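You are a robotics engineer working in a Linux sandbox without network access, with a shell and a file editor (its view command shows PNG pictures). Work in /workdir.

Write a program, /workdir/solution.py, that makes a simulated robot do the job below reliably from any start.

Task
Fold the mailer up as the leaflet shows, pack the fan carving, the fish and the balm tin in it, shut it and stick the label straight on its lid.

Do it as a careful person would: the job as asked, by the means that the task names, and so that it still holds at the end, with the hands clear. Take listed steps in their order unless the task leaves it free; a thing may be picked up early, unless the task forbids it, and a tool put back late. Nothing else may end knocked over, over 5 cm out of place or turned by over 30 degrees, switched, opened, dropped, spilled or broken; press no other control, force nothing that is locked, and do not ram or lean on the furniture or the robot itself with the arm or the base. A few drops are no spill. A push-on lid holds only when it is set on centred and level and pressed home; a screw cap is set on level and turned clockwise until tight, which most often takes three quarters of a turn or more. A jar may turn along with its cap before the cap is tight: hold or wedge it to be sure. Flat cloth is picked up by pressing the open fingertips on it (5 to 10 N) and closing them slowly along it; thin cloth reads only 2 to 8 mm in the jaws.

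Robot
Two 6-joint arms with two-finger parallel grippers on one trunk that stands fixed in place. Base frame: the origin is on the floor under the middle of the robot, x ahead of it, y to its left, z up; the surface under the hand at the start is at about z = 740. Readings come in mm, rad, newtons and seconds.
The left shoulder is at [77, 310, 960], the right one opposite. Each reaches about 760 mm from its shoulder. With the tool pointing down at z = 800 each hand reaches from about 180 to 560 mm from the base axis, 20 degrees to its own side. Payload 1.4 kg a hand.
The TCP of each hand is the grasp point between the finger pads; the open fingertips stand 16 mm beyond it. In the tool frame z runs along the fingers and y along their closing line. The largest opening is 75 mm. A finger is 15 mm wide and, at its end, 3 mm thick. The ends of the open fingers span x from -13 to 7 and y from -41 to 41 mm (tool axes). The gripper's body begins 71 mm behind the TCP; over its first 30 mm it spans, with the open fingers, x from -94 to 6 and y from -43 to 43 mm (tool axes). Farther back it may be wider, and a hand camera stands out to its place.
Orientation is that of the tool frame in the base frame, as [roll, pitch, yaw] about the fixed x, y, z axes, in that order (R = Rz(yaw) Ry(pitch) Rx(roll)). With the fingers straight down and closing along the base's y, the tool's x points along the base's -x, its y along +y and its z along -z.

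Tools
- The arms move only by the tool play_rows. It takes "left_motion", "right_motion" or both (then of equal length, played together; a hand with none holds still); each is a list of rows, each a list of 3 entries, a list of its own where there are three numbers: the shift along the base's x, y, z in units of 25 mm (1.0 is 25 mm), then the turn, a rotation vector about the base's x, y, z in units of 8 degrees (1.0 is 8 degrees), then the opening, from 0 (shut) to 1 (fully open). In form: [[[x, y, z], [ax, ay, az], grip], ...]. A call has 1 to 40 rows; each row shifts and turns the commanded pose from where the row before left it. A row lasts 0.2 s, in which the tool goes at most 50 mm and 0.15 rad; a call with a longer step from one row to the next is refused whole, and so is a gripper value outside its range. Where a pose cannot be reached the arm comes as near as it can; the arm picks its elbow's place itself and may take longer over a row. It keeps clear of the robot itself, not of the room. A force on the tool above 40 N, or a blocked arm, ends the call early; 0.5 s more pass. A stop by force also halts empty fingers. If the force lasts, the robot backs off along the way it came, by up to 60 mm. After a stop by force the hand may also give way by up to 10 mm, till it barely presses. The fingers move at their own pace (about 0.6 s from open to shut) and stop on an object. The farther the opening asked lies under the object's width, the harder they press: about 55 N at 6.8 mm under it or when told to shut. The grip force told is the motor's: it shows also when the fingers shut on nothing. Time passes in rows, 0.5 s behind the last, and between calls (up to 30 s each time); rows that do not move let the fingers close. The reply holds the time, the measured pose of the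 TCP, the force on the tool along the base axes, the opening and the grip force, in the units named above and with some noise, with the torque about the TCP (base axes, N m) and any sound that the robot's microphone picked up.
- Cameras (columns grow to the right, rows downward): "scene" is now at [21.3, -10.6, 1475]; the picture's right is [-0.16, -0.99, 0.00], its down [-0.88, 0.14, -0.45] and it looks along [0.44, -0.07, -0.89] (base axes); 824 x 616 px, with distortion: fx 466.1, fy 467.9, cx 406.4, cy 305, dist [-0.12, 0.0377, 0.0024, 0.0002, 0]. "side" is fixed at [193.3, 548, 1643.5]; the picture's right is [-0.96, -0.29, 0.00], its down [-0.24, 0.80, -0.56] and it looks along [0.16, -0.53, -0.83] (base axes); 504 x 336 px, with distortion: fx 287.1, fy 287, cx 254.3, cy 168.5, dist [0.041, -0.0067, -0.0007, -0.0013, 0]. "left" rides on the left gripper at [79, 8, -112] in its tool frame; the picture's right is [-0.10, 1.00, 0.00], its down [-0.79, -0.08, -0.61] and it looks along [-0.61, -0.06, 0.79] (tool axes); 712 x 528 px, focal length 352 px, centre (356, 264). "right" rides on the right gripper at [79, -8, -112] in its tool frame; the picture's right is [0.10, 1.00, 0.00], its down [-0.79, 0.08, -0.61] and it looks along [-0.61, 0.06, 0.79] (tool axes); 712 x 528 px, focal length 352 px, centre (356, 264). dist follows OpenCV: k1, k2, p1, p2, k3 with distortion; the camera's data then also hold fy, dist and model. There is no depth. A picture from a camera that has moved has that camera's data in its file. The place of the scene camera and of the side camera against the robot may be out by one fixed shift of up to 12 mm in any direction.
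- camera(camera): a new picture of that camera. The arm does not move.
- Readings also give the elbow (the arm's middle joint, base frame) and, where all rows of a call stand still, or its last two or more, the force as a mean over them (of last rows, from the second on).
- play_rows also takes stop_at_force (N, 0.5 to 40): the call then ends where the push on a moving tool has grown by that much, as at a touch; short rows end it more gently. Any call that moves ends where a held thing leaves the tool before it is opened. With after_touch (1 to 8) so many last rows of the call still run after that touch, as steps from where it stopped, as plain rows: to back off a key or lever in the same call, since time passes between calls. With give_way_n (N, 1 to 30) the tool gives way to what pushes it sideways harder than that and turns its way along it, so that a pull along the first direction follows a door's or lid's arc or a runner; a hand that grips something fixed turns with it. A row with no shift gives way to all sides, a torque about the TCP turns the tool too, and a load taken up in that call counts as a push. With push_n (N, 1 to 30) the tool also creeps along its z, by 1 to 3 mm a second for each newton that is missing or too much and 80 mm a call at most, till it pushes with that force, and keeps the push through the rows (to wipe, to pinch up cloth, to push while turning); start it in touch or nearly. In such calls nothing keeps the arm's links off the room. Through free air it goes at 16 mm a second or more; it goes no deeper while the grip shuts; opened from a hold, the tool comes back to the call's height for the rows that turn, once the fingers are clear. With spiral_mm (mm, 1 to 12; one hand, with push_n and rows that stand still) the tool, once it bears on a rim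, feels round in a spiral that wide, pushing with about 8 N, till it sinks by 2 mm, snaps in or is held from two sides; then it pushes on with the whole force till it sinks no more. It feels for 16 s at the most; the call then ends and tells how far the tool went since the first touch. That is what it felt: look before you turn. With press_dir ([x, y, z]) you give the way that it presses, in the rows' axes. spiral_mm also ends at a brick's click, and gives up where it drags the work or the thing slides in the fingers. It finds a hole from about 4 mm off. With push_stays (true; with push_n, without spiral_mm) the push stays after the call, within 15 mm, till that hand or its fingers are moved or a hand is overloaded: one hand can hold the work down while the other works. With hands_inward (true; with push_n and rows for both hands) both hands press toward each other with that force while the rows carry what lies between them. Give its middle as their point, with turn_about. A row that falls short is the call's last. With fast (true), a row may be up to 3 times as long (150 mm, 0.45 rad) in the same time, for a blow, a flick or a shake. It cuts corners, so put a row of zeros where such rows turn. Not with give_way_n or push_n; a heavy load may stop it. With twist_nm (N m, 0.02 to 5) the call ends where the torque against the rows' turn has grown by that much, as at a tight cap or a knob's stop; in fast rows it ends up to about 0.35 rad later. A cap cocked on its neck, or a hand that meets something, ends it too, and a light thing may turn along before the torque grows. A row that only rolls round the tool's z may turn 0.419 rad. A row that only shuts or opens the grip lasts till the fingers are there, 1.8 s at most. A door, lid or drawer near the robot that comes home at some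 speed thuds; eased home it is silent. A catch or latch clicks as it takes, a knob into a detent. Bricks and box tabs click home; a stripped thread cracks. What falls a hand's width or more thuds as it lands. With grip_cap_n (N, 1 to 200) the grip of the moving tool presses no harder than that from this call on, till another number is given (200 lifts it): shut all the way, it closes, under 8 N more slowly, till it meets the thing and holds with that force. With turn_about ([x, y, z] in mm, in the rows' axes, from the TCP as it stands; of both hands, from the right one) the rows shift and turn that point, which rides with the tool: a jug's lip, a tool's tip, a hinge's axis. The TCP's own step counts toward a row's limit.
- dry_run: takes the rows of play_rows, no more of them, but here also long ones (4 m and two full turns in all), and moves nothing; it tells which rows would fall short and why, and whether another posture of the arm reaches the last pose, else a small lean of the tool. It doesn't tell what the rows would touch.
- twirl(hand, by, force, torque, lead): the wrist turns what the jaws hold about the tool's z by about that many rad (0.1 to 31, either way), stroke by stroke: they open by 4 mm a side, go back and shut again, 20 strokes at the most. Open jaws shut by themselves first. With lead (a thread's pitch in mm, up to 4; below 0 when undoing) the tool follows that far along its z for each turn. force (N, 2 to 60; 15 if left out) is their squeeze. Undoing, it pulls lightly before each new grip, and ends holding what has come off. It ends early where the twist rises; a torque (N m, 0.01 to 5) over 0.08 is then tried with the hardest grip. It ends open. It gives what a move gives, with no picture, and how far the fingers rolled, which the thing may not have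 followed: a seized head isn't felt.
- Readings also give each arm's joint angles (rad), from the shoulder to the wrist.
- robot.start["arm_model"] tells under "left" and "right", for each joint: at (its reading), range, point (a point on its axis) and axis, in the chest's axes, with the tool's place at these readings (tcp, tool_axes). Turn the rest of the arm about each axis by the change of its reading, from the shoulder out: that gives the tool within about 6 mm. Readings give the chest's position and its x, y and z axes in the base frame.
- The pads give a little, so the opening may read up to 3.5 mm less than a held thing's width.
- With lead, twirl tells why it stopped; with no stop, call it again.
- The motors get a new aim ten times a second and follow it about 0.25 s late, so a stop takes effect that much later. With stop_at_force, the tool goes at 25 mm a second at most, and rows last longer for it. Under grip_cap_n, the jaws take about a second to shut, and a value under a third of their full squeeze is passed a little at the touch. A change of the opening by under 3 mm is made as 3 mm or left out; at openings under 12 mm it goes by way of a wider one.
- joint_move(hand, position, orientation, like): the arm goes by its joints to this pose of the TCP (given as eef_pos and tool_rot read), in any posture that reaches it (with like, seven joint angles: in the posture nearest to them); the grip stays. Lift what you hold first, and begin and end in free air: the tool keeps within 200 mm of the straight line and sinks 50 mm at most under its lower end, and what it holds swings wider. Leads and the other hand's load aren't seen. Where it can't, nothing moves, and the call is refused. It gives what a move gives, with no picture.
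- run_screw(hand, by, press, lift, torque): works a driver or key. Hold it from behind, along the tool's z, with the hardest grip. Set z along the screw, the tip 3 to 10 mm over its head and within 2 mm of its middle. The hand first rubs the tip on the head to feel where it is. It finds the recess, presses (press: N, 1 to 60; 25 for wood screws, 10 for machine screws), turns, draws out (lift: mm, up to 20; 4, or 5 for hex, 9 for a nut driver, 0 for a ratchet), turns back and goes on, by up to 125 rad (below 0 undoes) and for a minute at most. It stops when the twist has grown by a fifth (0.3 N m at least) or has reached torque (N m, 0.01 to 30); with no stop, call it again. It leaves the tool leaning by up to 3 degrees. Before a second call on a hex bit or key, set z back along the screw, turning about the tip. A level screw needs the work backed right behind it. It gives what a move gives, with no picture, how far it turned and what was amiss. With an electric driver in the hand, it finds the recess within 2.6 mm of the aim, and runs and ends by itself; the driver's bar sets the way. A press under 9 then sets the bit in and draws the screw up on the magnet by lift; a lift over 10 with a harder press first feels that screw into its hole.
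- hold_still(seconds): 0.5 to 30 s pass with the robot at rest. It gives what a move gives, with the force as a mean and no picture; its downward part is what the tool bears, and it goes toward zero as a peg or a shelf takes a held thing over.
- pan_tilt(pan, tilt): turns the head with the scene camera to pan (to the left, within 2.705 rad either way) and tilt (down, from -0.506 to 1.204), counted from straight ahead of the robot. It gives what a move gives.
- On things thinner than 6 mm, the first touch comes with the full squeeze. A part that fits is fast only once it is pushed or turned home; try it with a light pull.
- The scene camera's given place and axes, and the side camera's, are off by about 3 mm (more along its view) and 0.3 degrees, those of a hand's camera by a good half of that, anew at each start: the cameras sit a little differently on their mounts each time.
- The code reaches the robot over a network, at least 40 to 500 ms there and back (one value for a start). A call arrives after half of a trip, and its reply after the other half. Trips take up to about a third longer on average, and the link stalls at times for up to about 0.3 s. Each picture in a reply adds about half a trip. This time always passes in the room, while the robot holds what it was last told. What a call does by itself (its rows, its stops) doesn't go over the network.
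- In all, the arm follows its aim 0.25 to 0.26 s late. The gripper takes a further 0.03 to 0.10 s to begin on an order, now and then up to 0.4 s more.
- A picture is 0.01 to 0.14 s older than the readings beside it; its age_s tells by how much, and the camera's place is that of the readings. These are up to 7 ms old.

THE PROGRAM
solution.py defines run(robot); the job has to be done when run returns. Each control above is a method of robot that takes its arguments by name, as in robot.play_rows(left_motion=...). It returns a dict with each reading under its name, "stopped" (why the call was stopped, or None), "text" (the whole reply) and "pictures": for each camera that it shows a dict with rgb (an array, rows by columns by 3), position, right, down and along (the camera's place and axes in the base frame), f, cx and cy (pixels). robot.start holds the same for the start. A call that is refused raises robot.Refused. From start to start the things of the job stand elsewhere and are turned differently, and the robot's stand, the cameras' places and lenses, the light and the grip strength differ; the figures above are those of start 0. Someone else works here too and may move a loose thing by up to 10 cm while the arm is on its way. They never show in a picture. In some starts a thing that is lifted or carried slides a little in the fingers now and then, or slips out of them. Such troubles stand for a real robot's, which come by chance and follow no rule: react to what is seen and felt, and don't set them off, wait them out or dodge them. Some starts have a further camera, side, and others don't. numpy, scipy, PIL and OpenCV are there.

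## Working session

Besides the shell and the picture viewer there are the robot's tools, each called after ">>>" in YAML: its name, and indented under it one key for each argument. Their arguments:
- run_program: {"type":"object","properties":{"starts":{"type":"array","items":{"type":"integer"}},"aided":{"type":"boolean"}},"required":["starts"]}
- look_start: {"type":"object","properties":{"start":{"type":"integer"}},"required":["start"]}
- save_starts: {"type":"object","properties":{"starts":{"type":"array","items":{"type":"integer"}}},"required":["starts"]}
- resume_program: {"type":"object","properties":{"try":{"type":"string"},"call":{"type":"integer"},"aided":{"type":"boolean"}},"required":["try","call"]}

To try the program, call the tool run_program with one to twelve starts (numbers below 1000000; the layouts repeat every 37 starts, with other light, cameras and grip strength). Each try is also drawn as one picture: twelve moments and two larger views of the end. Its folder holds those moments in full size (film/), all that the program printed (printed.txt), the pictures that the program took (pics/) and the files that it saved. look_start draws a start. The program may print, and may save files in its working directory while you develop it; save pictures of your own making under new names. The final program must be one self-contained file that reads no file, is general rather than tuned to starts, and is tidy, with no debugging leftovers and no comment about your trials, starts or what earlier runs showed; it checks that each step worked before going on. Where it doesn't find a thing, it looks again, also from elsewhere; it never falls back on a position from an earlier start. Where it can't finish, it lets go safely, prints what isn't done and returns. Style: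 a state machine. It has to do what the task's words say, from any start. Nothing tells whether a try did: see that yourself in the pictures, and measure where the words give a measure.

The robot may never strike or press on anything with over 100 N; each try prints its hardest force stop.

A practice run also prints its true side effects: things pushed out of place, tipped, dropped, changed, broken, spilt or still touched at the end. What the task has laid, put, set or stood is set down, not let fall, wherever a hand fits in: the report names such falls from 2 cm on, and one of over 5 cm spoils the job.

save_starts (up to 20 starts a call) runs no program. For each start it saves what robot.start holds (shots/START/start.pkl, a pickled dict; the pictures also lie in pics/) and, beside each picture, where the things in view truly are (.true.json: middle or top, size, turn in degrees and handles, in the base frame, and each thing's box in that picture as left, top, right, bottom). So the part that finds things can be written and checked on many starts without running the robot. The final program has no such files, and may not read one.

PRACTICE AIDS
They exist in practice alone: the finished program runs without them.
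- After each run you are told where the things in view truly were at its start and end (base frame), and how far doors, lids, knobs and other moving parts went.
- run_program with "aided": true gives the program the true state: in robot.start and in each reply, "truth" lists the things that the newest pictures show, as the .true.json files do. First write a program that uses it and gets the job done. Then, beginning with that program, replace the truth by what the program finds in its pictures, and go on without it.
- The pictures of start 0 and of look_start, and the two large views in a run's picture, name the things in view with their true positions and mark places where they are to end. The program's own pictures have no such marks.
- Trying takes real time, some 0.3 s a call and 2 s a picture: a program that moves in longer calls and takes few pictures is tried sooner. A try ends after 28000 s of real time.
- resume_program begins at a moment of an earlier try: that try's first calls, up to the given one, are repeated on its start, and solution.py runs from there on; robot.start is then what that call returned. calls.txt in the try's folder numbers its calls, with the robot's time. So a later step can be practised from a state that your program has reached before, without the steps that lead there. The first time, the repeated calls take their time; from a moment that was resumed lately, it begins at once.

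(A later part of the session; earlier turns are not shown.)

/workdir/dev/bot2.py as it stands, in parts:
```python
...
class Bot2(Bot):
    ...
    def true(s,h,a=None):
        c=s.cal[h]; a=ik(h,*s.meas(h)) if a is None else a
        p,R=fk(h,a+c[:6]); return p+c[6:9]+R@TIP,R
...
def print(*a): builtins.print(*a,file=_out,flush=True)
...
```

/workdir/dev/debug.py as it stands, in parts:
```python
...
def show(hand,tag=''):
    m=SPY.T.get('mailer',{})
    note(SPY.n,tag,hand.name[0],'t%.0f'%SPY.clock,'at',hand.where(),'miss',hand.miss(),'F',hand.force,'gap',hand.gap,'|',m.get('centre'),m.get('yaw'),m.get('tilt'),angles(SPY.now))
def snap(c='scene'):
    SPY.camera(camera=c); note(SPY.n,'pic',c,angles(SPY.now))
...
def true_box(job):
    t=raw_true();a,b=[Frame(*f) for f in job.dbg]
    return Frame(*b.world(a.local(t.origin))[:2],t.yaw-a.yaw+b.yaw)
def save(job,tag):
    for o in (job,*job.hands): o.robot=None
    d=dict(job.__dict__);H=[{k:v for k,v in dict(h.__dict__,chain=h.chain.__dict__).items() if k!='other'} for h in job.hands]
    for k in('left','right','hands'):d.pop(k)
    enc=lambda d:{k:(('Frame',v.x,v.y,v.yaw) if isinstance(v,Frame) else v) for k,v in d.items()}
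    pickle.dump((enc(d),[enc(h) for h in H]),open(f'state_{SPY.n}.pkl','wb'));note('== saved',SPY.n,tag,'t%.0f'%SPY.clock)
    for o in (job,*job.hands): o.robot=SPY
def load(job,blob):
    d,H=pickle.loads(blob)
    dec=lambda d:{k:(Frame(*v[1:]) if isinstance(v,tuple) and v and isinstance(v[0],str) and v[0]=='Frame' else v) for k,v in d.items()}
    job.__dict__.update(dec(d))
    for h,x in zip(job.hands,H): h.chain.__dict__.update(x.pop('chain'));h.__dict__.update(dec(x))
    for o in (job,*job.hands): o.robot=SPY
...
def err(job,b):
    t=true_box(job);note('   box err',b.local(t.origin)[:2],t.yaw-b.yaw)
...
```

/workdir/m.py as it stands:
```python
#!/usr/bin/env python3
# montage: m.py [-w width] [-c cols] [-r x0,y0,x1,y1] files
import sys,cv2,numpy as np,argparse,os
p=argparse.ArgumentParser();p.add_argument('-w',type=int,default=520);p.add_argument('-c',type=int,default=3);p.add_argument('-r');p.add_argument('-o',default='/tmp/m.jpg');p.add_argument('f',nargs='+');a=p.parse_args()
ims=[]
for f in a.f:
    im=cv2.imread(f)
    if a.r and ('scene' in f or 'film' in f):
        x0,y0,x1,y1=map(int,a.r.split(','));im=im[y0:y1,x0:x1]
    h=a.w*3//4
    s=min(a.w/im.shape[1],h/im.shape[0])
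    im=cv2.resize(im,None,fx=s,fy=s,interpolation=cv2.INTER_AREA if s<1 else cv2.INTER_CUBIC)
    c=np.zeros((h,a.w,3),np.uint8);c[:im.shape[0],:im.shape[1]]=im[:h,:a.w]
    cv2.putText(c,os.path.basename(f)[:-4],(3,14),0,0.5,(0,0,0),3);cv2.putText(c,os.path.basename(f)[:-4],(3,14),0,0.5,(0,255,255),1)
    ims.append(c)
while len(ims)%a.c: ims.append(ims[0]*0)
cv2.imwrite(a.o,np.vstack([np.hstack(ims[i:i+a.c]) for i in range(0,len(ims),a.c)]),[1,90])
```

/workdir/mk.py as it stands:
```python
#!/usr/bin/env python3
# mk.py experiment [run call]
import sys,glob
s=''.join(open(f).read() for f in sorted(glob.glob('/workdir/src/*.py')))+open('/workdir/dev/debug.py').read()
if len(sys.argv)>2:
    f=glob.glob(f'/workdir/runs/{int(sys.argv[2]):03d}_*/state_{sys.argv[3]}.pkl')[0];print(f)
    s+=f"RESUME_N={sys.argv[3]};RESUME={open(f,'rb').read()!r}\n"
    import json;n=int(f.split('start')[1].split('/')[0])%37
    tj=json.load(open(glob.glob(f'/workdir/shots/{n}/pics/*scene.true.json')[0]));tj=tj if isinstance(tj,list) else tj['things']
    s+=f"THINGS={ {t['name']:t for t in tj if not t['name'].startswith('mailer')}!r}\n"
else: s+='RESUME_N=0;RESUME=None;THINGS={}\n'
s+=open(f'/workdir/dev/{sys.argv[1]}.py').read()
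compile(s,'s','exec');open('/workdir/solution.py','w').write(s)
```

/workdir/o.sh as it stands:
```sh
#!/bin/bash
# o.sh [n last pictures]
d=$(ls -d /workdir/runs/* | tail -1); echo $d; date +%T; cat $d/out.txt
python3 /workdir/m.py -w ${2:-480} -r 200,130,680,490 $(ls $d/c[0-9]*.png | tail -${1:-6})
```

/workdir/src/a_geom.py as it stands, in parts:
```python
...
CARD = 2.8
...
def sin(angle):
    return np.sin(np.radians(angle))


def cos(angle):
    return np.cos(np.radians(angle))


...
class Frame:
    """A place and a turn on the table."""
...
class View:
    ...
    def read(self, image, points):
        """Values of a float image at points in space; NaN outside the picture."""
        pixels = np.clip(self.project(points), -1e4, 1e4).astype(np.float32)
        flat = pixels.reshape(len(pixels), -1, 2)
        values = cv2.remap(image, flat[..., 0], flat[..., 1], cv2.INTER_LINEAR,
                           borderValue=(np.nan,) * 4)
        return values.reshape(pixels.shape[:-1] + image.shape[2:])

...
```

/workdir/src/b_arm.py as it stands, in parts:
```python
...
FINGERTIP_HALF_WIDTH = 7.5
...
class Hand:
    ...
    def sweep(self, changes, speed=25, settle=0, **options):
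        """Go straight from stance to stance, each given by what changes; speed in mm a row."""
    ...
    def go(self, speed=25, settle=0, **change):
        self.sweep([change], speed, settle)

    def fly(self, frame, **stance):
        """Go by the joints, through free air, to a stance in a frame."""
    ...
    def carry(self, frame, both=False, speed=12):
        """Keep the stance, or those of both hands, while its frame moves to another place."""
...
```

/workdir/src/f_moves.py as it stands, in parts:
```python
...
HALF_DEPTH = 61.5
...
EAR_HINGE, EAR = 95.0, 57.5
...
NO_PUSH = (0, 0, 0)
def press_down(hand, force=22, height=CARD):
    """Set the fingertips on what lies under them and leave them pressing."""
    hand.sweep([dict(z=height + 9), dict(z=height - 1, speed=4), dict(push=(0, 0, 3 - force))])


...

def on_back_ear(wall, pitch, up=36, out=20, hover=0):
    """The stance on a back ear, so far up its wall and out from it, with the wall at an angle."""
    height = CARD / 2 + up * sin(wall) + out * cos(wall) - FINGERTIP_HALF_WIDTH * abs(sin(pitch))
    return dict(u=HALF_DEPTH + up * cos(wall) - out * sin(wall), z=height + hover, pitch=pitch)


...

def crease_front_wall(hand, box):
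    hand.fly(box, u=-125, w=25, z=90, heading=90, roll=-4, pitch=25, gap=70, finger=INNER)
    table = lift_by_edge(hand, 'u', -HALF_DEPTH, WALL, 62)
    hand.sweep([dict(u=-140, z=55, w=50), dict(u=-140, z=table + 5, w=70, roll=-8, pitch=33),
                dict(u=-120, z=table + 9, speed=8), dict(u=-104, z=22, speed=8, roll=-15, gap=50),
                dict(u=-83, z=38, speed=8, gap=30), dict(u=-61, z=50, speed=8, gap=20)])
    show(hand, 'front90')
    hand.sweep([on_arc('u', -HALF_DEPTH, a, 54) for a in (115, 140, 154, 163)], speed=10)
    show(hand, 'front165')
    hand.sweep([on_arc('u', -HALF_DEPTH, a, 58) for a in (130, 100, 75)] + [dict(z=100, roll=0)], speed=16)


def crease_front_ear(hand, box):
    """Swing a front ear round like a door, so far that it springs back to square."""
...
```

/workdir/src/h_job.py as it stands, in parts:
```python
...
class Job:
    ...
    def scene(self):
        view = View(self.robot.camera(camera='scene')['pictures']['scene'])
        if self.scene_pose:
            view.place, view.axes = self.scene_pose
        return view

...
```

```bash
cd /workdir && cat src/c_flat.py
```

```text
# ---------------------------------------------------------------- the flat blank

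OUTLINE = [(322, 0), (322, 63), (319.3, 73), (312, 80.3), (302, 83), (255, 83), (255, 88),
           (247.3, 88), (225, 150.8), (187.5, 150.8), (165, 135), (149, 118), (140.3, 103),
           (137, 88.5), (133, 95), (129.5, 129.5), (116, 152.5), (63, 152.5), (63, 173), (59, 173),
           (56.5, 250), (-56.5, 250), (-59, 173), (-63, 173), (-63, 152.5), (-116, 152.5),
           (-129.5, 129.5), (-132, 96), (-134.5, 96), (-134.5, 12)]
CREASES = [((61.5, 0), (61.5, 92)), ((-61.5, 0), (-61.5, 92)), ((134.6, 0), (134.6, 84)),
           ((254.4, 0), (254.4, 80)), ((-15, 98.2), (15, 98.2)), ((68, 95), (128, 95)),
           ((-68, 95), (-128, 95)), ((142, 87.3), (244, 87.3))]


def blank_marks(spacing=12):
    """Points on the blank's outline and creases, their normals, and which are creases."""
    marks = []
    for crease, lines in enumerate((zip(OUTLINE, OUTLINE[1:]), CREASES)):
        for start, end in np.array(list(lines), float):
            along = unit(end - start)
            count = int(np.linalg.norm(end - start) / spacing + 0.3)
            for index in range(count):
                u, v = start + (end - start) * (index + 0.5) / count
                if not (v > 249 and 16 < abs(u) < 49):
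                    marks += [(u, v * side, CARD, along[1], -along[0] * side, 0, crease)
                              for side in (1, -1)]
    marks = np.array(marks)
    return marks[:, :3], marks[:, 3:6], marks[:, 6] > 0


MARKS, NORMALS, IS_CREASE = blank_marks()


def search_blank(view, near, reach, swing, cell=2.0, blur=1.2):
    """The frame, within reach and swing of another, where the blank's outline fits best."""
    rim, span = int(350 / cell), int(reach / cell)
    plan = cv2.GaussianBlur(view.plan(view.shade, near, (rim + span) * cell, cell, CARD), (0, 0), blur)
    slope = np.nan_to_num(np.stack(np.gradient(plan)))
    slope /= np.hypot(*slope) + 0.02
    best = -np.inf, None
    for yaw in np.arange(-swing, swing + 0.1, 1.0):
        axes = turn([0, 0, yaw])
        cells = np.rint(MARKS[~IS_CREASE] @ axes.T / cell).astype(int) + rim
        score = np.zeros((2 * span + 1,) * 2, np.float32)
        for (row, column, _), (du, dv, _) in zip(cells, (NORMALS[~IS_CREASE] @ axes.T).tolist()):
            patch = slope[:, row:row + 2 * span + 1, column:column + 2 * span + 1]
            score += du * patch[0] + dv * patch[1]
        if score.max() > best[0]:
            row, column = np.unravel_index(score.argmax(), score.shape)
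            best = score.max(), near.moved((row - span) * cell, (column - span) * cell, yaw)
    return best[1]


def match_marks(view, frame, reach):
    """Marks of the blank found within reach: their places, their pixels, their normals there."""
    points, normals = frame.world(MARKS), NORMALS @ frame.axes.T
    alongs = np.cross([0, 0, 1], normals)
    sight = view.place - points
    rim_seen = np.maximum((sight * normals).sum(1) / sight[:, 2] * CARD, 0)
    window, across = np.arange(-6, 6.1, 0.5), np.arange(-reach - 6, reach + 6.1, 0.5)
    strips = (points[:, None, None] + across[:, None, None] * normals[:, None, None]
              + np.linspace(-5, 5, 9)[:, None] * alongs[:, None, None])
    profiles = view.read(view.shade, strips).mean(2)
    pixels = view.project(points)
    crossing = unit(view.project(points + alongs) - pixels)[:, ::-1] * [1, -1]
    scale = np.abs(((view.project(points + normals) - pixels) * crossing).sum(1))
    usable = np.isfinite(profiles).all(1) & (sight @ view.axes[:, 2] < -20) & (scale > 0.33)
    found, shifts = [], []
    for index in np.flatnonzero(usable):
        blur = 1.27 / scale[index]
        if IS_CREASE[index]:
            model = -0.12 * np.exp(-window**2 / (8 + blur**2))
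        else:
            model = 0.5 * erf((window - rim_seen[index]) / blur) - 0.4 * erf(window / blur)
        model -= model.mean()
        cuts = np.lib.stride_tricks.sliding_window_view(profiles[index], len(window))
        cuts = cuts - cuts.mean(1, keepdims=True)
        fit = cuts @ unit(model) / np.sqrt((cuts**2).sum(1) + 0.1 * model @ model)
        top = fit.argmax()
        if fit[top] > 0.55 and 0 < top < len(fit) - 1:
            before, peak, after = fit[top - 1:top + 2]
            found.append(index)
            shifts.append((top + 0.5 * (before - after) / (before - 2 * peak + after)) / 2 - reach)
    seen = points[found] + normals[found] * np.array(shifts)[:, None]
    return points[found], view.project(seen), crossing[found]


def mark_errors(view, matches):
    points, pixels, crossing = matches
    return ((view.project(points) - pixels) * crossing).sum(1)


def settle_view(view, frame, reaches, looseness):
    """Move a view's camera until it sees the blank at the frame; give the marks that agree."""
    place, axes, change = view.place, view.axes, np.zeros(6)

    def errors(change, matches):
        shift, spin = np.split(change * looseness, 2)
        view.place = frame.origin + shift + turn([0, 0, spin[2]]) @ (place - frame.origin)
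        view.axes = turn(spin) @ axes
        return np.r_[mark_errors(view, matches), change * 0.5]

    for reach in reaches:
        matches = match_marks(view, frame, reach)
        for loss, scale in ('soft_l1', 0.5), ('cauchy', reach / 6):
            change = least_squares(errors, change, loss=loss, f_scale=scale, args=(matches,)).x
        agree = np.abs(errors(change, matches)[:-6]) < 1
    return [part[agree] for part in matches]


def carry_view(view, seen, true):
    """Move a view's camera along the table so that what it saw at one frame lies at another."""
    view.place, view.axes = true.world(seen.local(view.place)), true.axes @ seen.axes.T @ view.axes


def hide_shut_fingers(view, side):
    outline = np.array([(354, 203), (375, 245), (455, 345), (460, 385), (522, 385), (522, 528),
                        (150, 528), (150, 398), (240, 398), (255, 325), (335, 245)])
    outline = (outline - (356, 264)) * (-side, 1) * view.lens[0, 0] / 352 + view.lens[:2, 2]
    mask = cv2.fillPoly(np.zeros(view.shade.shape, np.uint8), [outline.astype(np.int32)], 1)
    view.shade[cv2.dilate(mask, np.ones((17, 17))) > 0] = np.nan


def fit_arm(hand, sightings):
    """Set the arm's joint offsets and base shift so that its camera's sightings agree."""
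    chain = hand.chain

    def errors(values):
        chain.offsets, chain.shift = values[:6], values[6:]
        misses = [values / [3, 3, 3, 5, 5, 6, 15, 15, 10]]
        for view, place, axes in sightings:
            hand.place_view(view)
            ahead = [0, 0, 170]
            misses += [view.place + view.axes @ ahead - place - axes @ ahead,
                       3 * turn_of(view.axes @ axes.T)]
        return np.concatenate(misses)

    result = least_squares(errors, np.r_[chain.offsets, chain.shift], loss='soft_l1')
    return np.linalg.norm(errors(result.x)[9:].reshape(-1, 6), axis=1)
```

View /workdir/start0/pics/000_scene.png

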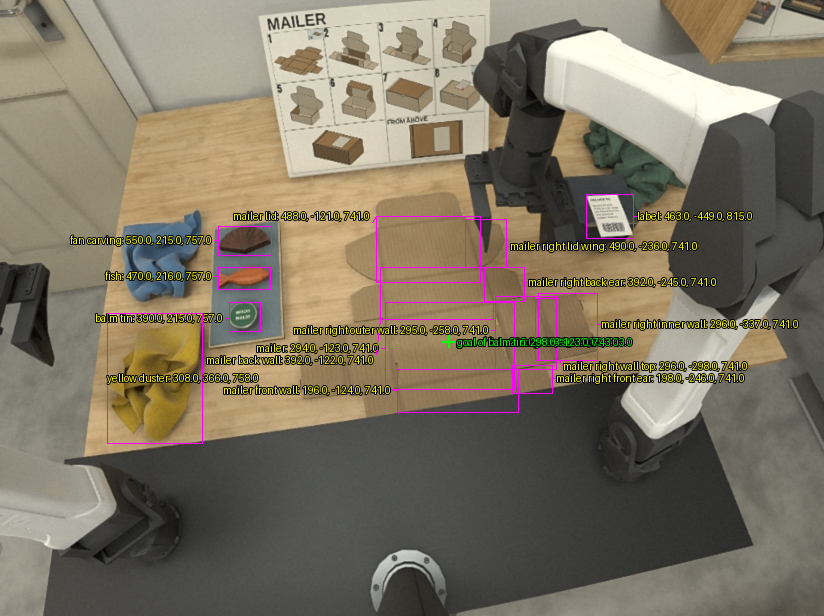

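```bash
cd /workdir && ./o.sh 3; ls runs; cat runs/025*/out.txt; cat runs/024*/out.txt; ls old; cat tool_sheet.py | head -50
```

```text
/workdir/runs/026_start28
10:27:18
152 ear gripped r t185 at [99.3 94.4 20.6] miss [ 1.8 -0.6 -0.2] F [-4.4 -1.5  1.1] gap 2.2 | [306.0, -122.0, 742.0] -93.0 0 Rbe=90 Rt=4 Li=32 Ri=35 Lbe=83 Lt=6
154 wall turned r t188 at [61.4 96.7 37.1] miss [-9.3  1.7 -4.3] F [-1.  -1.5  3. ] gap 2.2 | [283.0, -124.0, 742.0] -93.0 0 Rbe=91 B=37 Rt=4 Ri=35 Lbe=83 Li=32
160 ear gripped l t193 at [70.1 94.9 40.6] miss [-0.6 -0.1  0.1] F [-6.   7.1  0.2] gap 2.2 | [288.0, -123.0, 742.0] -93.0 1 Rbe=90 Lbe=91 B=38 Rt=4 Lt=6
                    ~~~~~~~~~~~~~~^^^^^^
  File "solution.py", line 589, in leave_back_ear
    hand.go(**on_back_ear(wall, hand.stance['pitch'], out=90, hover=10))
    ~~~~~~~^^^^^^^^^^^^^^^^^^^^^^^^^^^^^^^^^^^^^^^^^^^^^^^^^^^^^^^^^^^^^
  File "solution.py", line 287, in go
    self.sweep([change], speed, settle)
    ~~~~~~~~~~^^^^^^^^^^^^^^^^^^^^^^^^^
  File "solution.py", line 283, in sweep
    self.play(steps + steps[-1:] * settle, **options)
    ~~~~~~~~~^^^^^^^^^^^^^^^^^^^^^^^^^^^^^^^^^^^^^^^^
  File "solution.py", line 788, in play
    _play(h,steps,other,**o)
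    ~~~~~^^^^^^^^^^^^^^^^^^^
  File "solution.py", line 259, in play
    raise Failed('a move is out of reach: ' + trial)
<run_path>.Failed: a move is out of reach: right hand would fall short: row 2, 3 (row 2: the arm would meet the robot's body; short by 3.0 mm and 0.0 rad; another posture of the arm reaches the last pose)

164 pic scene Rbe=85 Lbe=90 B=37 Rt=4 Lt=6
003_start0
004_start0
005_start0
006_start0
007_start0
008_start0
009_start0
010_start0
011_start0
012_start0
012_start1
012_start19
012_start20
013_start28
014_start28
015_start28
016_start28
017_start30
018_start28
019_start28
020_start28
021_start28
022_start28
023_start28
024_start28
025_start28
026_start28
152 ear gripped r t185 at [101.8  94.5  25. ] miss [ 0.3 -0.5 -1.7] F [-5.1 -1.9  1.7] gap 2.2 | [306.0, -123.0, 742.0] -93.0 0 Rbe=91 Rt=4 Li=32 Lbe=83 Ri=35 Lt=6
154 wall up r t188 at [59.4 97.  42.6] miss [0.3 2.  0.6] F [-4.8 -1.8 11.7] gap 2.2 | [279.0, -124.0, 741.0] -93.0 0 Rbe=91 B=38 Rt=4 Ri=35 Lbe=83 Li=32
155 pic scene Rbe=91 B=38 Rt=4 Ri=35 Lbe=83 Li=32
159 moved r t192 at [88.1 93.2 39.5] miss [ 1.2 -1.8  1.1] F [-4.6 -1.2  1.2] gap 2.2 | [333.0, -107.0, 762.0] -90.0 11 Rbe=86 B=11 Rt=4 Li=32 Lbe=83 Ri=35 Lt=6
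   box err [-18.2   2.7] -0.2
   box err [-19.8   1.9] -0.2
163 free r t195 at [59.8 94.7 97.6] miss [ 1.8 -0.3 -0.2] F [ 5.2  2.  -0.8] gap 35.1 | [331.0, -108.0, 751.0] -90.0 9 Rbe=85 Li=31 Lbe=83 Lt=6 B=10 Rt=3 Ri=34
== saved 165 moved t196
169 hold l t203 at [33.6 13.6 -3.4] miss [-4.4  3.6 -5.2] F [-2.3  8.6 28.1] gap 29.6 | [331.0, -109.0, 741.0] -90.0 0 B=9 Lbe=83 Rbe=85 F=1 Lt=6 L=-1 Ri=34
 in lift_by_edge
    hand.go(**{key: hinge + out * (length + 6)}, z=14, push=NO_PUSH)
    ~~~~~~~^^^^^^^^^^^^^^^^^^^^^^^^^^^^^^^^^^^^^^^^^^^^^^^^^^^^^^^^^
  File "solution.py", line 287, in go
    self.sweep([change], speed, settle)
    ~~~~~~~~~~^^^^^^^^^^^^^^^^^^^^^^^^^
  File "solution.py", line 283, in sweep
    self.play(steps + steps[-1:] * settle, **options)
    ~~~~~~~~~^^^^^^^^^^^^^^^^^^^^^^^^^^^^^^^^^^^^^^^^
  File "solution.py", line 780, in play
    _play(h,steps,other,**o)
    ~~~~~^^^^^^^^^^^^^^^^^^^
  File "solution.py", line 259, in play
    raise Failed('a move is out of reach: ' + trial)
<run_path>.Failed: a move is out of reach: right hand would fall short: row 2, 3, 4 (row 2: the arm would meet the robot's body; short by 4.0 mm and 0.0 rad; no clear posture reaches the last pose from here; it does with the tool turned by [-0.175, 0.175, 0.07] rad about the base axes)

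173 pic scene B=9 Lbe=83 F=1 Rbe=85 Lt=6 L=-1
46 touch l t73 at [ -0.8 136.1   1.7] miss [-0.8  1.1 -0.3] F [-2.8  3.4 10.2] gap 30.0 | [341.0, -122.0, 741.0] -86.0 0 
48 down l t74 at [ -0.6 136.4   2.3] miss [-0.6  1.4 -0.5] F [ 2.4 -0.6  9.4] gap 30.0 | [341.0, -122.0, 741.0] -86.0 0 
52 touch r t78 at [ -1.6 135.5   4. ] miss [-1.6  0.5  2. ] F [ 0.9 -0.1 15. ] gap 30.0 | [341.0, -122.0, 741.0] -86.0 0 
54 down r t79 at [  0.2 136.    3.3] miss [0.2 1.  0.5] F [-3.4 -0.6  0.7] gap 30.0 | [341.0, -122.0, 741.0] -86.0 0 
56  l t82 at [  4.  139.7   2.5] miss [ 4.   4.7 -0.3] F [-2.8  2.1  9.8] gap 30.0 | [313.0, -116.0, 742.0] -100.0 0 Rt=1
56  r t82 at [ 18.9 134.1   1.7] miss [18.9 -0.9 -1.1] F [ 6.9 -4.3 15.7] gap 30.0 | [313.0, -116.0, 742.0] -100.0 0 Rt=1
   box err [22.4  4.5] 9.6
   box err [22.   4.7] 9.3
66 down l t89 at [ -0.3 137.8   1.9] miss [-0.3  2.8 -0.9] F [-1.8  3.6 12.5] gap 30.0 | [313.0, -116.0, 741.0] -100.0 0 Rt=1
72 down r t93 at [ -1.1 138.7   2.6] miss [-1.1  3.7 -0.2] F [-2.1  0.  11.8] gap 30.0 | [313.0, -116.0, 741.0] -100.0 0 Rt=1
74  l t94 at [  7.5 136.    2.8] miss [7.5 1.  0. ] F [ 5.9  1.4 10.7] gap 30.0 | [302.0, -123.0, 741.0] -93.0 0 Rt=1
74  r t94 at [  0.6 141.2   3.2] miss [0.6 6.2 0.4] F [-3.   1.4  6.1] gap 30.0 | [302.0, -123.0, 741.0] -93.0 0 Rt=1
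   box err [ 5.9 -0.7] -2.8
   box err [ 5.3 -1.7] -2.5
82 hold l t103 at [40.8 53.3 -3.4] miss [-4.2  5.3 -5.2] F [-5.8  6.  29.1] gap 74.4 | [301.0, -125.0, 741.0] -92.0 0 Rt=1
88 table -0.5 r t108 at [ -2.2 255.   -0.5] miss [-2.2 -1.   0.5] F [-0.8  2.8 14.6] gap 69.6 | [301.0, -125.0, 741.0] -92.0 0 
90 lifted r t113 at [  0.1 183.   75.1] miss [ 0.1  1.4 -0.6] F [-3.2 -2.3  0.1] gap 69.9 | [301.0, -125.0, 741.0] -92.0 0 Ri=67 Rt=18 Ro=4
92 released r t114 at [  1.1 193.2  86.7] miss [1.1 1.6 1.8] F [ 0.5 -0.3 -2.8] gap 69.9 | [301.0, -125.0, 741.0] -92.0 0 Ri=55 Rt=13 Ro=11
   box err [ 0.4 -0.6] 0.3
98 table -0.8 r t119 at [ 85.8 157.3  -0.8] miss [-2.2 -1.2  0.2] F [-1.3  0.2 10.9] gap 59.9 | [303.0, -126.0, 741.0] -92.0 0 Rt=4 Ri=36
100 lifted r t124 at [ 85.9 121.2  52.1] miss [-2.1  4.7 -1.9] F [ 0.2 -3.5  2.3] gap 60.3 | [303.0, -126.0, 741.0] -92.0 0 Rbe=64 Rt=4 Ri=36
102 released r t125 at [ 86.4 128.5  60.3] miss [-1.6  0.9 -0.3] F [ 4.4  0.9 -1.6] gap 59.9 | [303.0, -126.0, 741.0] -92.0 0 Rbe=29 Rt=4 Ri=36
104 ear90 r t129 at [88.1 97.6 36.8] miss [ 0.1  2.6 -1.2] F [ 1.7 -1.4 -4.4] gap 30.3 | [303.0, -126.0, 741.0] -92.0 0 Rbe=89 Rt=4 Ri=36
106 ear165 r t131 at [85.9 57.7 12.6] miss [-2.1  1.7 -1.4] F [-1.5 -1.8  3.8] gap 20.4 | [303.0, -126.0, 741.0] -92.0 0 Rbe=167 Rt=4
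108 ear done r t134 at [ 90.5 128.2  90.8] miss [ 2.5 -1.8  0.8] F [ 0.1 -0.1 -1.6] gap 20.4 | [303.0, -126.0, 741.0] -92.0 0 Rbe=85 Rt=4 Ri=36
109 pic scene Rbe=85 Rt=4 Ri=36
   box err [ 1.9 -1.6] 0.5
115 hold r t142 at [39.9 49.1  0.5] miss [-5.1  1.1 -1.3] F [-1.9 -3.8 27.6] gap 73.6 | [303.0, -126.0, 741.0] -92.0 0 Rbe=85 Rt=4 Ri=36
121 table -0.9 l t148 at [ -0.9 258.6  -0.9] miss [-0.9  2.6  0.1] F [-1.2 -0.9 13.7] gap 70.3 | [303.0, -126.0, 741.0] -92.0 0 Rbe=85 Rt=4
123 lifted l t153 at [  0.2 190.7  69.6] miss [ 0.2  9.1 -5.8] F [-3.7  5.6  2.9] gap 70.7 | [303.0, -126.0, 741.0] -92.0 0 Li=56 Rbe=85 Lt=23 Rt=4
125 released l t154 at [  1.4 196.9  83.3] miss [ 1.4  5.3 -1.2] F [ 5.6 -3.3 -2.1] gap 70.7 | [303.0, -126.0, 741.0] -92.0 0 Li=45 Rbe=85 Lt=17 Lo=11 Rt=4
   box err [0.1 0. ] -0.0
131 table -1.0 l t160 at [ 86.7 158.8  -1. ] miss [-1.3  0.3  0. ] F [ 2.3 -1.  11.9] gap 60.3 | [305.0, -125.0, 741.0] -93.0 0 Rbe=85 Lt=6 Li=32 Rt=4
133 lifted l t164 at [ 84.9 125.4  47.2] miss [-3.1  8.9 -6.6] F [-6.4 10.3  4.5] gap 61.0 | [305.0, -125.0, 741.0] -93.0 0 Lbe=55 Rbe=85 Rt=4 Lt=6 Li=32
135 released l t166 at [ 90.8 130.5  58.3] miss [ 2.8  2.8 -2. ] F [ 6.4 -4.3 -1.3] gap 60.7 | [305.0, -125.0, 741.0] -93.0 0 Lbe=24 Rbe=85 Rt=4 Lt=6 Li=32
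137 ear90 l t170 at [88.2 99.8 34.8] miss [ 0.2  4.8 -3.2] F [-7.1  5.   0.6] gap 30.3 | [305.0, -125.0, 741.0] -93.0 0 Lbe=81 Rbe=85 Rt=4 Lt=6 Li=32
139 ear165 l t172 at [87.4 57.8 14.5] miss [-0.6  1.8  0.4] F [-4.4  2.1  3. ] gap 20.0 | [305.0, -125.0, 741.0] -93.0 0 Lbe=162 Rbe=85 Rt=4 Lt=6
141 ear done l t174 at [ 89.4 128.3  89.9] miss [ 1.4 -1.7 -0.1] F [-6.7  4.9 -0.5] gap 19.6 | [305.0, -125.0, 741.0] -93.0 0 Rbe=85 Lbe=83 Rt=4 Lt=6 Li=32
142 pic scene Rbe=85 Lbe=83 Rt=4 Lt=6 Li=32
   box err [2.  1.1] -1.1
== saved 144 ears t177
t1.py
t2.py
t3.py
t4.py
t5.py
t6.py
t7.py
t8.py
t9.py
import pickle,cv2,numpy as np,sys
ims=[]
for i in range(37):
    s=pickle.load(open(f'shots/{i}/start.pkl','rb'))
    im=s['pictures']['scene']['rgb'][:,:,::-1]
    print(i,im.shape,list(s['pictures']),s['head pan, tilt'],s['left_eef_pos'],s['right_eef_pos'],s['chest position'],s['pictures']['scene']['position'],s['pictures']['scene']['f'], s['pictures']['left']['f'],s['pictures']['left']['rgb'].shape)
    im=cv2.resize(im,(520,390),interpolation=cv2.INTER_AREA).copy()
    cv2.putText(im,str(i),(5,25),0,0.9,(0,0,255),2)
    ims.append(im)
ims+= [ims[0]*0]*11
for k in range(3):
    g=np.vstack([np.hstack(ims[k*12+r*3:k*12+r*3+3]) for r in range(4)])
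    cv2.imwrite(f'/tmp/sheet{k}.jpg',g)
s=pickle.load(open(f'shots/0/start.pkl','rb'))
im=s['pictures']['scene']['rgb'][:,:,::-1]
cv2.imwrite('/tmp/a.png',cv2.resize(im[0:190,250:500],None,fx=5,fy=5,interpolation=cv2.INTER_CUBIC))
cv2.imwrite('/tmp/b.png',cv2.resize(im[170:440,270:660],None,fx=3.5,fy=3.5,interpolation=cv2.INTER_CUBIC))
```

```bash
cd /workdir && python3 -c "
import pickle,cv2,json,glob
s=pickle.load(open('shots/0/start.pkl','rb'))
im=s['pictures']['scene']['rgb'][:,:,::-1]
cv2.imwrite('/tmp/a.png',cv2.resize(im[0:190,250:500],None,fx=4,fy=4,interpolation=cv2.INTER_CUBIC))
tj=json.load(open(glob.glob('shots/28/pics/*scene.true.json')[0]))
tj=tj if isinstance(tj,list) else tj['things']
for t in tj: print({k:v for k,v in t.items() if k not in('box',)})
"; ls runs/024*; ls runs/024*/film; cat runs/024*/printed.txt | head
```

```text
{'name': 'mailer', 'centre': [341.0, -122.0, 741.0], 'size': [196.0, 123.0, 3.0], 'yaw': -86.0, 'tilt': 0, 'foot_top_z': [740.0, 743.0]}
{'name': 'fan carving', 'centre': [563.0, 209.0, 757.0], 'size': [97.0, 54.0, 16.0], 'yaw': -92.0, 'tilt': 0, 'foot_top_z': [749.0, 765.0]}
{'name': 'mailer inside', 'top': [345.0, -122.0, 743.0], 'size': [152.0, 96.0], 'yaw': -86.0}
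{'name': 'fish', 'centre': [483.0, 213.0, 757.0], 'size': [92.0, 35.0, 17.0], 'yaw': -92.0, 'tilt': 0, 'foot_top_z': [749.0, 766.0]}
{'name': 'balm tin', 'centre': [403.0, 215.0, 757.0], 'size': [49.0, 49.0, 16.0], 'yaw': -92.0, 'tilt': 0, 'foot_top_z': [749.0, 765.0]}
{'name': 'label', 'centre': [462.0, -435.0, 815.0], 'size': [60.0, 90.0, 0.0], 'yaw': -90.0, 'tilt': 0, 'foot_top_z': [814.0, 816.0]}
{'name': 'mailer front wall', 'centre': [243.0, -130.0, 741.0], 'moves': 'turns', 'axis': [-0.07, 1.0, 0.0], 'pivot': [279.0, -127.0, 741.0], 'now': 0.0, 'shut_open': [90.0, 0.0]}
{'name': 'mailer back wall', 'centre': [439.0, -115.0, 741.0], 'moves': 'turns', 'axis': [0.07, -1.0, 0.0], 'pivot': [402.0, -118.0, 741.0], 'now': -0.0, 'shut_open': [90.0, 0.0]}
{'name': 'mailer right outer wall', 'centre': [351.0, -257.0, 741.0], 'moves': 'turns', 'axis': [-1.0, -0.07, 0.0], 'pivot': [348.0, -221.0, 741.0], 'now': 0.0, 'shut_open': [90.0, 0.0]}
{'name': 'mailer left outer wall', 'centre': [331.0, 12.0, 741.0], 'moves': 'turns', 'axis': [1.0, 0.07, 0.0], 'pivot': [334.0, -24.0, 741.0], 'now': 0.0, 'shut_open': [90.0, 0.0]}
{'name': 'yellow duster', 'centre': [308.0, 366.0, 758.0], 'corners': [[209.0, 347.0, 744.0], [409.0, 299.0, 741.0], [390.0, 405.0, 753.0], [230.0, 416.0, 741.0]], 'top_z': 802.0, 'own_corners': [[218.0, 404.0, 741.0], [199.0, 359.0, 741.0], [398.0, 365.0, 741.0], [348.0, 435.0, 743.0]], 'lies_open': 0.31}
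{'name': 'mailer right front ear', 'centre': [253.0, -252.0, 741.0], 'handles': [[259.0, -273.0, 741.0]], 'moves': 'turns', 'axis': [-1.0, -0.07, 0.0], 'pivot': [249.0, -224.0, 741.0], 'now': -0.0, 'shut_open': [90.0, 0.0]}
{'name': 'mailer left front ear', 'centre': [235.0, -7.0, 741.0], 'handles': [[238.0, 15.0, 741.0]], 'moves': 'turns', 'axis': [1.0, 0.07, 0.0], 'pivot': [235.0, -35.0, 741.0], 'now': -0.0, 'shut_open': [90.0, 0.0]}
{'name': 'mailer right back ear', 'centre': [446.0, -238.0, 741.0], 'handles': [[444.0, -260.0, 741.0]], 'moves': 'turns', 'axis': [-1.0, -0.07, 0.0], 'pivot': [446.0, -210.0, 741.0], 'now': 0.0, 'shut_open': [90.0, 0.0]}
{'name': 'mailer left back ear', 'centre': [428.0, 7.0, 741.0], 'handles': [[423.0, 28.0, 741.0]], 'moves': 'turns', 'axis': [1.0, 0.07, 0.0], 'pivot': [432.0, -21.0, 741.0], 'now': 0.0, 'shut_open': [90.0, 0.0]}
{'name': 'mailer right wall top', 'centre': [354.0, -297.0, 741.0], 'moves': 'turns', 'axis': [-1.0, -0.07, 0.0], 'pivot': [353.0, -293.0, 741.0], 'now': 0.0, 'shut_open': [90.0, 0.0]}
c109_scene.png
c142_scene.png
calls.txt
film
film.png
log.pkl
out.txt
pics
printed.txt
solution.py
state_144.pkl
00_66s.png
01_73s.png
02_78s.png
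03_90s.png
04_96s.png
05_113s.png
06_119s.png
07_134s.png
08_142s.png
09_164s.png
10_174s.png
11_177s.png
```

View /tmp/a.png

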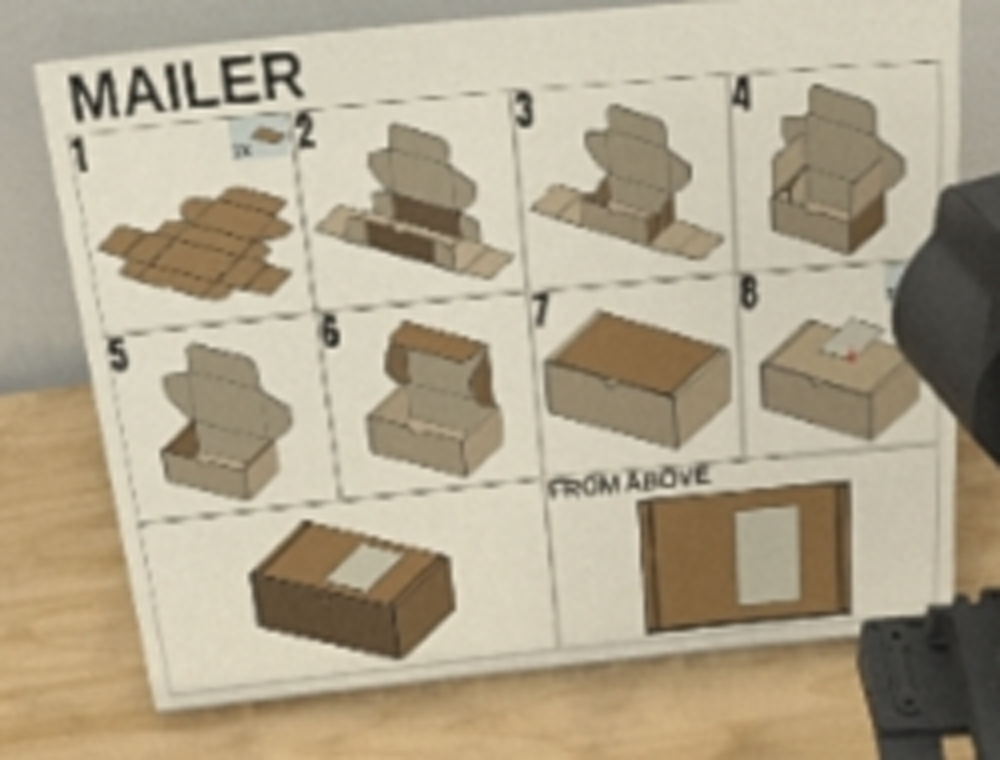

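```bash
cd /workdir && python3 - <<'E'
import re
s=open('src/f_moves.py').read()
a=s.index('def on_back_ear');b=s.index('def crease_front_wall')
s=s[:a]+'''def on_back_ear(wall, up=46, out=28):
    """The stance on a back ear, so far up its wall and out from it, with the wall at an angle."""
    pitch = max(wall - 44, 0)
    height = CARD / 2 + up * sin(wall) + out * cos(wall) - FINGERTIP_HALF_WIDTH * sin(pitch)
    return dict(u=HALF_DEPTH + up * cos(wall) - out * sin(wall), z=height, pitch=pitch)


def grip_back_ear(hand, box, wall):
    hand.fly(box, w=EAR_HINGE + 3, gap=40, **on_back_ear(wall, out=95))
    hand.sweep([dict(speed=16, **on_back_ear(wall)), dict(w=EAR_HINGE)])
    hand.go(gap=0)
    show(hand, 'ear gripped')


def turn_back_wall(hand, start, end):
    """Turn the back wall by its gripped ear."""
    force = 4 if end > start else 0
    hand.sweep([dict(on_back_ear(a), push=(-force * sin(a), 0, force * cos(a)))
                for a in np.linspace(start, end, int(abs(end - start) / 7) + 2)])
    show(hand, 'wall turned')


def leave_back_ear(hand, wall):
    hand.go(gap=35, push=NO_PUSH)
    hand.go(**on_back_ear(wall, up=70, out=90))


'''+s[b:]
open('src/f_moves.py','w').write(s)
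E
cat > dev/x6.py <<'E'
def experiment(job):
    L,R=job.hands;b=true_box(job)
    R.go(w=200,z=130)
    L.fly(b,u=-10,w=30,z=100,heading=88,pitch=35,gap=74);press_down(L,20);show(L,'hold')
    grip_back_ear(R,b,0);turn_back_wall(R,0,60);err(job,b)
    g=Frame(365,b.y+15,0)
    L.go(push=(5,0,-6));R.stance['push']=(0,0,2);L.carry(g,True);show(L,'moved');show(R);err(job,g)
    L.go(push=(3,0,-20));show(L,'hold');err(job,g)
    R.frame=true_box(job)
    turn_back_wall(R,60,95);snap();turn_back_wall(R,95,42)
    leave_back_ear(R,42);err(job,g);show(R,'free');R.go(w=200,z=130)
    L.sweep([dict(push=NO_PUSH),dict(z=15)])
    save(job,'moved');b=true_box(job);L.frame=b
    L.go(u=38,w=10,z=15,heading=88,pitch=38,gap=30);press_down(L,26);show(L,'hold')
    crease_front_wall(R,true_box(job));show(R,'front done');snap();err(job,b)
    save(job,'front')
    L.sweep([dict(push=NO_PUSH),dict(z=15),dict(w=45,u=25,pitch=30)]);press_down(L,16);show(L,'hold')
    crease_front_ear(R,true_box(job));show(R,'ear done');snap();err(job,b)
    save(job,'ear')
E
./mk.py x6 24 144
```

```text
/workdir/runs/024_start28/state_144.pkl
```

>>> resume_program:
  try: "024_start28"
  call: 144
  aided: true

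```text
start 28: the program ran to its end; ended at 223 s after 46 calls; force stops 1, the hardest at 40 N; side effects: parcel is still touched; parcel front is still touched; picture: runs/027_start28/film.png
truly, at the start (base frame, mm): mailer middle [341.0, -122.0, 741.0], turned -86.0 degrees; fan carving middle [563.0, 209.0, 757.0], turned -92.0 degrees; mailer inside top [345.0, -122.0, 743.0], turned -86.0 degrees; fish middle [483.0, 213.0, 757.0], turned -92.0 degrees; balm tin middle [403.0, 215.0, 757.0], turned -92.0 degrees; label middle [462.0, -435.0, 815.0], turned -90.0 degrees; mailer front wall middle [243.0, -130.0, 741.0], turned to 0.0 degrees (shut 90.0, open 0.0); mailer back wall middle [439.0, -115.0, 741.0], turned to -0.0 degrees (shut 90.0, open 0.0); mailer right outer wall middle [351.0, -257.0, 741.0], turned to 0.0 degrees (shut 90.0, open 0.0); mailer left outer wall middle [331.0, 12.0, 741.0], turned to 0.0 degrees (shut 90.0, open 0.0); yellow duster middle [308.0, 366.0, 758.0], its own corners [[218.0, 404.0, 741.0], [199.0, 359.0, 741.0], [398.0, 365.0, 741.0], [348.0, 435.0, 743.0]], 31% lying open; mailer right front ear middle [253.0, -252.0, 741.0], turned to -0.0 degrees (shut 90.0, open 0.0); mailer left front ear middle [235.0, -7.0, 741.0], turned to -0.0 degrees (shut 90.0, open 0.0); mailer right back ear middle [446.0, -238.0, 741.0], turned to 0.0 degrees (shut 90.0, open 0.0); mailer left back ear middle [428.0, 7.0, 741.0], turned to 0.0 degrees (shut 90.0, open 0.0); mailer right wall top middle [354.0, -297.0, 741.0], turned to 0.0 degrees (shut 90.0, open 0.0)
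truly, at the end (base frame, mm): mailer middle [352.0, -125.0, 741.0], turned -92.0 degrees; fan carving middle [563.0, 209.0, 757.0], turned -92.0 degrees; mailer inside top [356.0, -125.0, 743.0], turned -92.0 degrees; fish middle [483.0, 213.0, 757.0], turned -92.0 degrees; balm tin middle [403.0, 215.0, 757.0], turned -92.0 degrees; label middle [462.0, -435.0, 815.0], turned -90.0 degrees; mailer front wall middle [254.0, -121.0, 742.0], turned to 1.0 degrees (shut 90.0, open 0.0); mailer back wall middle [449.0, -129.0, 750.0], turned to 13.9 degrees (shut 90.0, open 0.0); mailer right front ear middle [251.0, -244.0, 742.0], turned to 0.2 degrees (shut 90.0, open 0.0); mailer left back ear middle [444.0, -30.0, 777.0], turned to 82.4 degrees (shut 90.0, open 0.0); mailer left outer wall middle [357.0, 10.0, 742.0], turned to 0.2 degrees (shut 90.0, open 0.0); mailer right back ear middle [437.0, -226.0, 777.0], turned to 85.3 degrees (shut 90.0, open 0.0); mailer right outer wall middle [347.0, -260.0, 742.0], turned to 0.3 degrees (shut 90.0, open 0.0); mailer left wall top middle [358.0, 50.0, 742.0], turned to 6.1 degrees (shut 90.0, open 0.0); mailer left front ear middle [260.0, 1.0, 742.0], turned to 0.8 degrees (shut 90.0, open 0.0); mailer lid middle [542.0, -132.0, 772.0], turned to -1.1 degrees (shut 90.0, open 0.0)
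truly, parts that move: mailer front wall turns from 90 (shut) to 0 (open) degrees: 0 at the start, 0 to 1 on the way, 1 at the end; mailer back wall turns from 90 (shut) to 0 (open) degrees: -0 at the start, -0 to 54.4 on the way, 13.9 at the end; mailer right outer wall turns from 90 (shut) to 0 (open) degrees: 0 at the start, -0.7 to 0.5 on the way, 0.3 at the end; mailer left outer wall turns from 90 (shut) to 0 (open) degrees: 0 at the start, 0 to 4.2 on the way, 0.2 at the end; mailer right front ear turns from 90 (shut) to 0 (open) degrees: -0 at the start, -0 to 0.2 on the way, 0.2 at the end; mailer left front ear turns from 90 (shut) to 0 (open) degrees: -0 at the start, -0 to 3.9 on the way, 0.8 at the end; mailer right back ear turns from 90 (shut) to 0 (open) degrees: 0 at the start, 0 to 91.2 on the way, 85.3 at the end; mailer left back ear turns from 90 (shut) to 0 (open) degrees: 0 at the start, 0 to 83 on the way, 82.4 at the end
```

```bash
cd /workdir && ./o.sh 3
```

```text
/workdir/runs/027_start28
10:30:43
150 hold l t186 at [-13.1  33.    0.1] miss [-3.1  3.  -1.7] F [-4.4  6.9 28.2] gap 74.4 | [306.0, -126.0, 741.0] -93.0 0 Lbe=83 Ri=35 Lt=6 Rt=4 Li=32
156 ear gripped r t193 at [108.1  97.3  29.9] miss [0.6 2.3 0.5] F [-6.1 -1.7  1.1] gap 2.2 | [306.0, -127.0, 741.0] -93.0 0 Rbe=91 Lbe=83 Lt=6
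158 wall turned r t196 at [ 78.4 106.   54.5] miss [18.2 11.   1.3] F [11.  -5.6 -8.5] gap 2.2 | [299.0, -132.0, 748.0] -97.0 4 Rbe=90 Lo=4 B=21 Lbe=83 Lfe=4 Rt=4 Lt=6
   box err [-5.8 -7.1] -4.1
  NEAR 162 left card 9 step 4/5 finger left back ear
162 moved l t199 at [-17.6  22.2   7.6] miss [-7.6 -7.8  5.8] F [-11.7   4.7  15.9] gap 73.6 | [341.0, -123.0, 748.0] -91.0 4 Rbe=90 Lo=4 B=20 Lbe=83 Ro=-1 Lfe=4 Rt=4 Lt=6
162  r t199 at [ 76.4 105.8  55.8] miss [16.1 10.8  2.6] F [-0.5 -6.  -3.9] gap 2.2 | [341.0, -123.0, 748.0] -91.0 4 Rbe=90 Lo=4 B=20 Lbe=83 Ro=-1 Lfe=4 Rt=4 Lt=6
   box err [-14.3 -12.9] -1.6
164 hold l t200 at [-18.3  23.8   4.7] miss [-8.3 -6.2  2.9] F [-9.1  4.  27.8] gap 73.3 | [341.0, -123.0, 748.0] -91.0 4 Rbe=90 Lo=4 B=20 Lbe=83 Ro=-1 Lfe=4 Lt=6 Rt=4
   box err [-14.3 -12.9] -1.6
166 wall turned r t202 at [ 40.3 100.9  49.3] miss [10.7  5.9 10.4] F [-4.8 -3.5 14.6] gap 2.2 | [331.0, -119.0, 741.0] -99.0 0 Rbe=88 Lbe=83 Lo=1 B=54 Rt=4 Lfe=1 Ri=35
167 pic scene Rbe=88 Lbe=83 Lo=1 B=54 Lfe=1 Ri=35 Lt=6
  NEAR 169 right card 8 step 7/9 finger right wing
169 wall turned r t205 at [104.2  98.9  48.3] miss [27.2  3.9 -4.7] F [-1.6 -2.4 -7.2] gap 2.2 | [345.0, -125.0, 748.0] -93.0 4 Rbe=88 Lo=4 B=6 Lbe=83 Lfe=4 Lt=6
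   box err [ -8.5 -14. ] -2.5
173 free r t207 at [ 55.4  91.4 116.4] miss [ 2.1 -3.6  1.2] F [ 1.4  0.6 -1.3] gap 35.1 | [347.0, -124.0, 741.0] -92.0 0 Rbe=85 Lbe=82 B=13 Lfe=1 Lt=6 Li=31 Ri=34
== saved 177 moved t210
181 hold l t214 at [34.  13.6 -3. ] miss [-4.   3.6 -4.8] F [-4.8  7.6 28.5] gap 30.0 | [348.0, -124.0, 741.0] -92.0 0 B=14 Lbe=82 Ri=34 Rbe=85 Lt=6 L=-1 Lfe=1
187 table -0.6 r t220 at [-145.4   28.9   -0.6] miss [-4.9  3.9  0.4] F [ 1.4 -6.8 31.4] gap 69.9 | [349.0, -124.0, 741.0] -92.0 0 B=14 Lbe=82 Rbe=85 Lt=6 L=-1 Lfe=1
  NEAR 189 right hand 10 step 18/19 finger body
  STOP 189 stopped in row 11 (left hand): the force on the tool passed its limit at 40 N (the readings are from after the stop); the commanded pose is now the measured one
               ^^^^^^^^^^^^^^^^^^^^^^^^^^^^^^^^^^^^^^^^^^^^^^^^^^^^^^^^^^^^^^^^^^^^^^^^^^^^^^^^^^^^
               + [on_arc(key, hinge, a, length, table + 1.5 * (a > 0), force)
               ^^^^^^^^^^^^^^^^^^^^^^^^^^^^^^^^^^^^^^^^^^^^^^^^^^^^^^^^^^^^^^
                  for a in np.r_[0, 2, 5, np.linspace(10, angle, 9)]])
                  ^^^^^^^^^^^^^^^^^^^^^^^^^^^^^^^^^^^^^^^^^^^^^^^^^^^^
  File "solution.py", line 283, in sweep
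    self.play(steps + steps[-1:] * settle, **options)
    ~~~~~~~~~^^^^^^^^^^^^^^^^^^^^^^^^^^^^^^^^^^^^^^^^
  File "solution.py", line 790, in play
    _play(h,steps,other,**o)
    ~~~~~^^^^^^^^^^^^^^^^^^^
  File "solution.py", line 267, in play
    raise Failed(reply['stopped'])
<run_path>.Failed: stopped in row 11 (left hand): the force on the tool passed its limit at 40 N (the readings are from after the stop); the commanded pose is now the measured one

190 pic scene F=1 B=14 Lbe=82 Rbe=85 Lt=6 Lfe=1 L=-1
```

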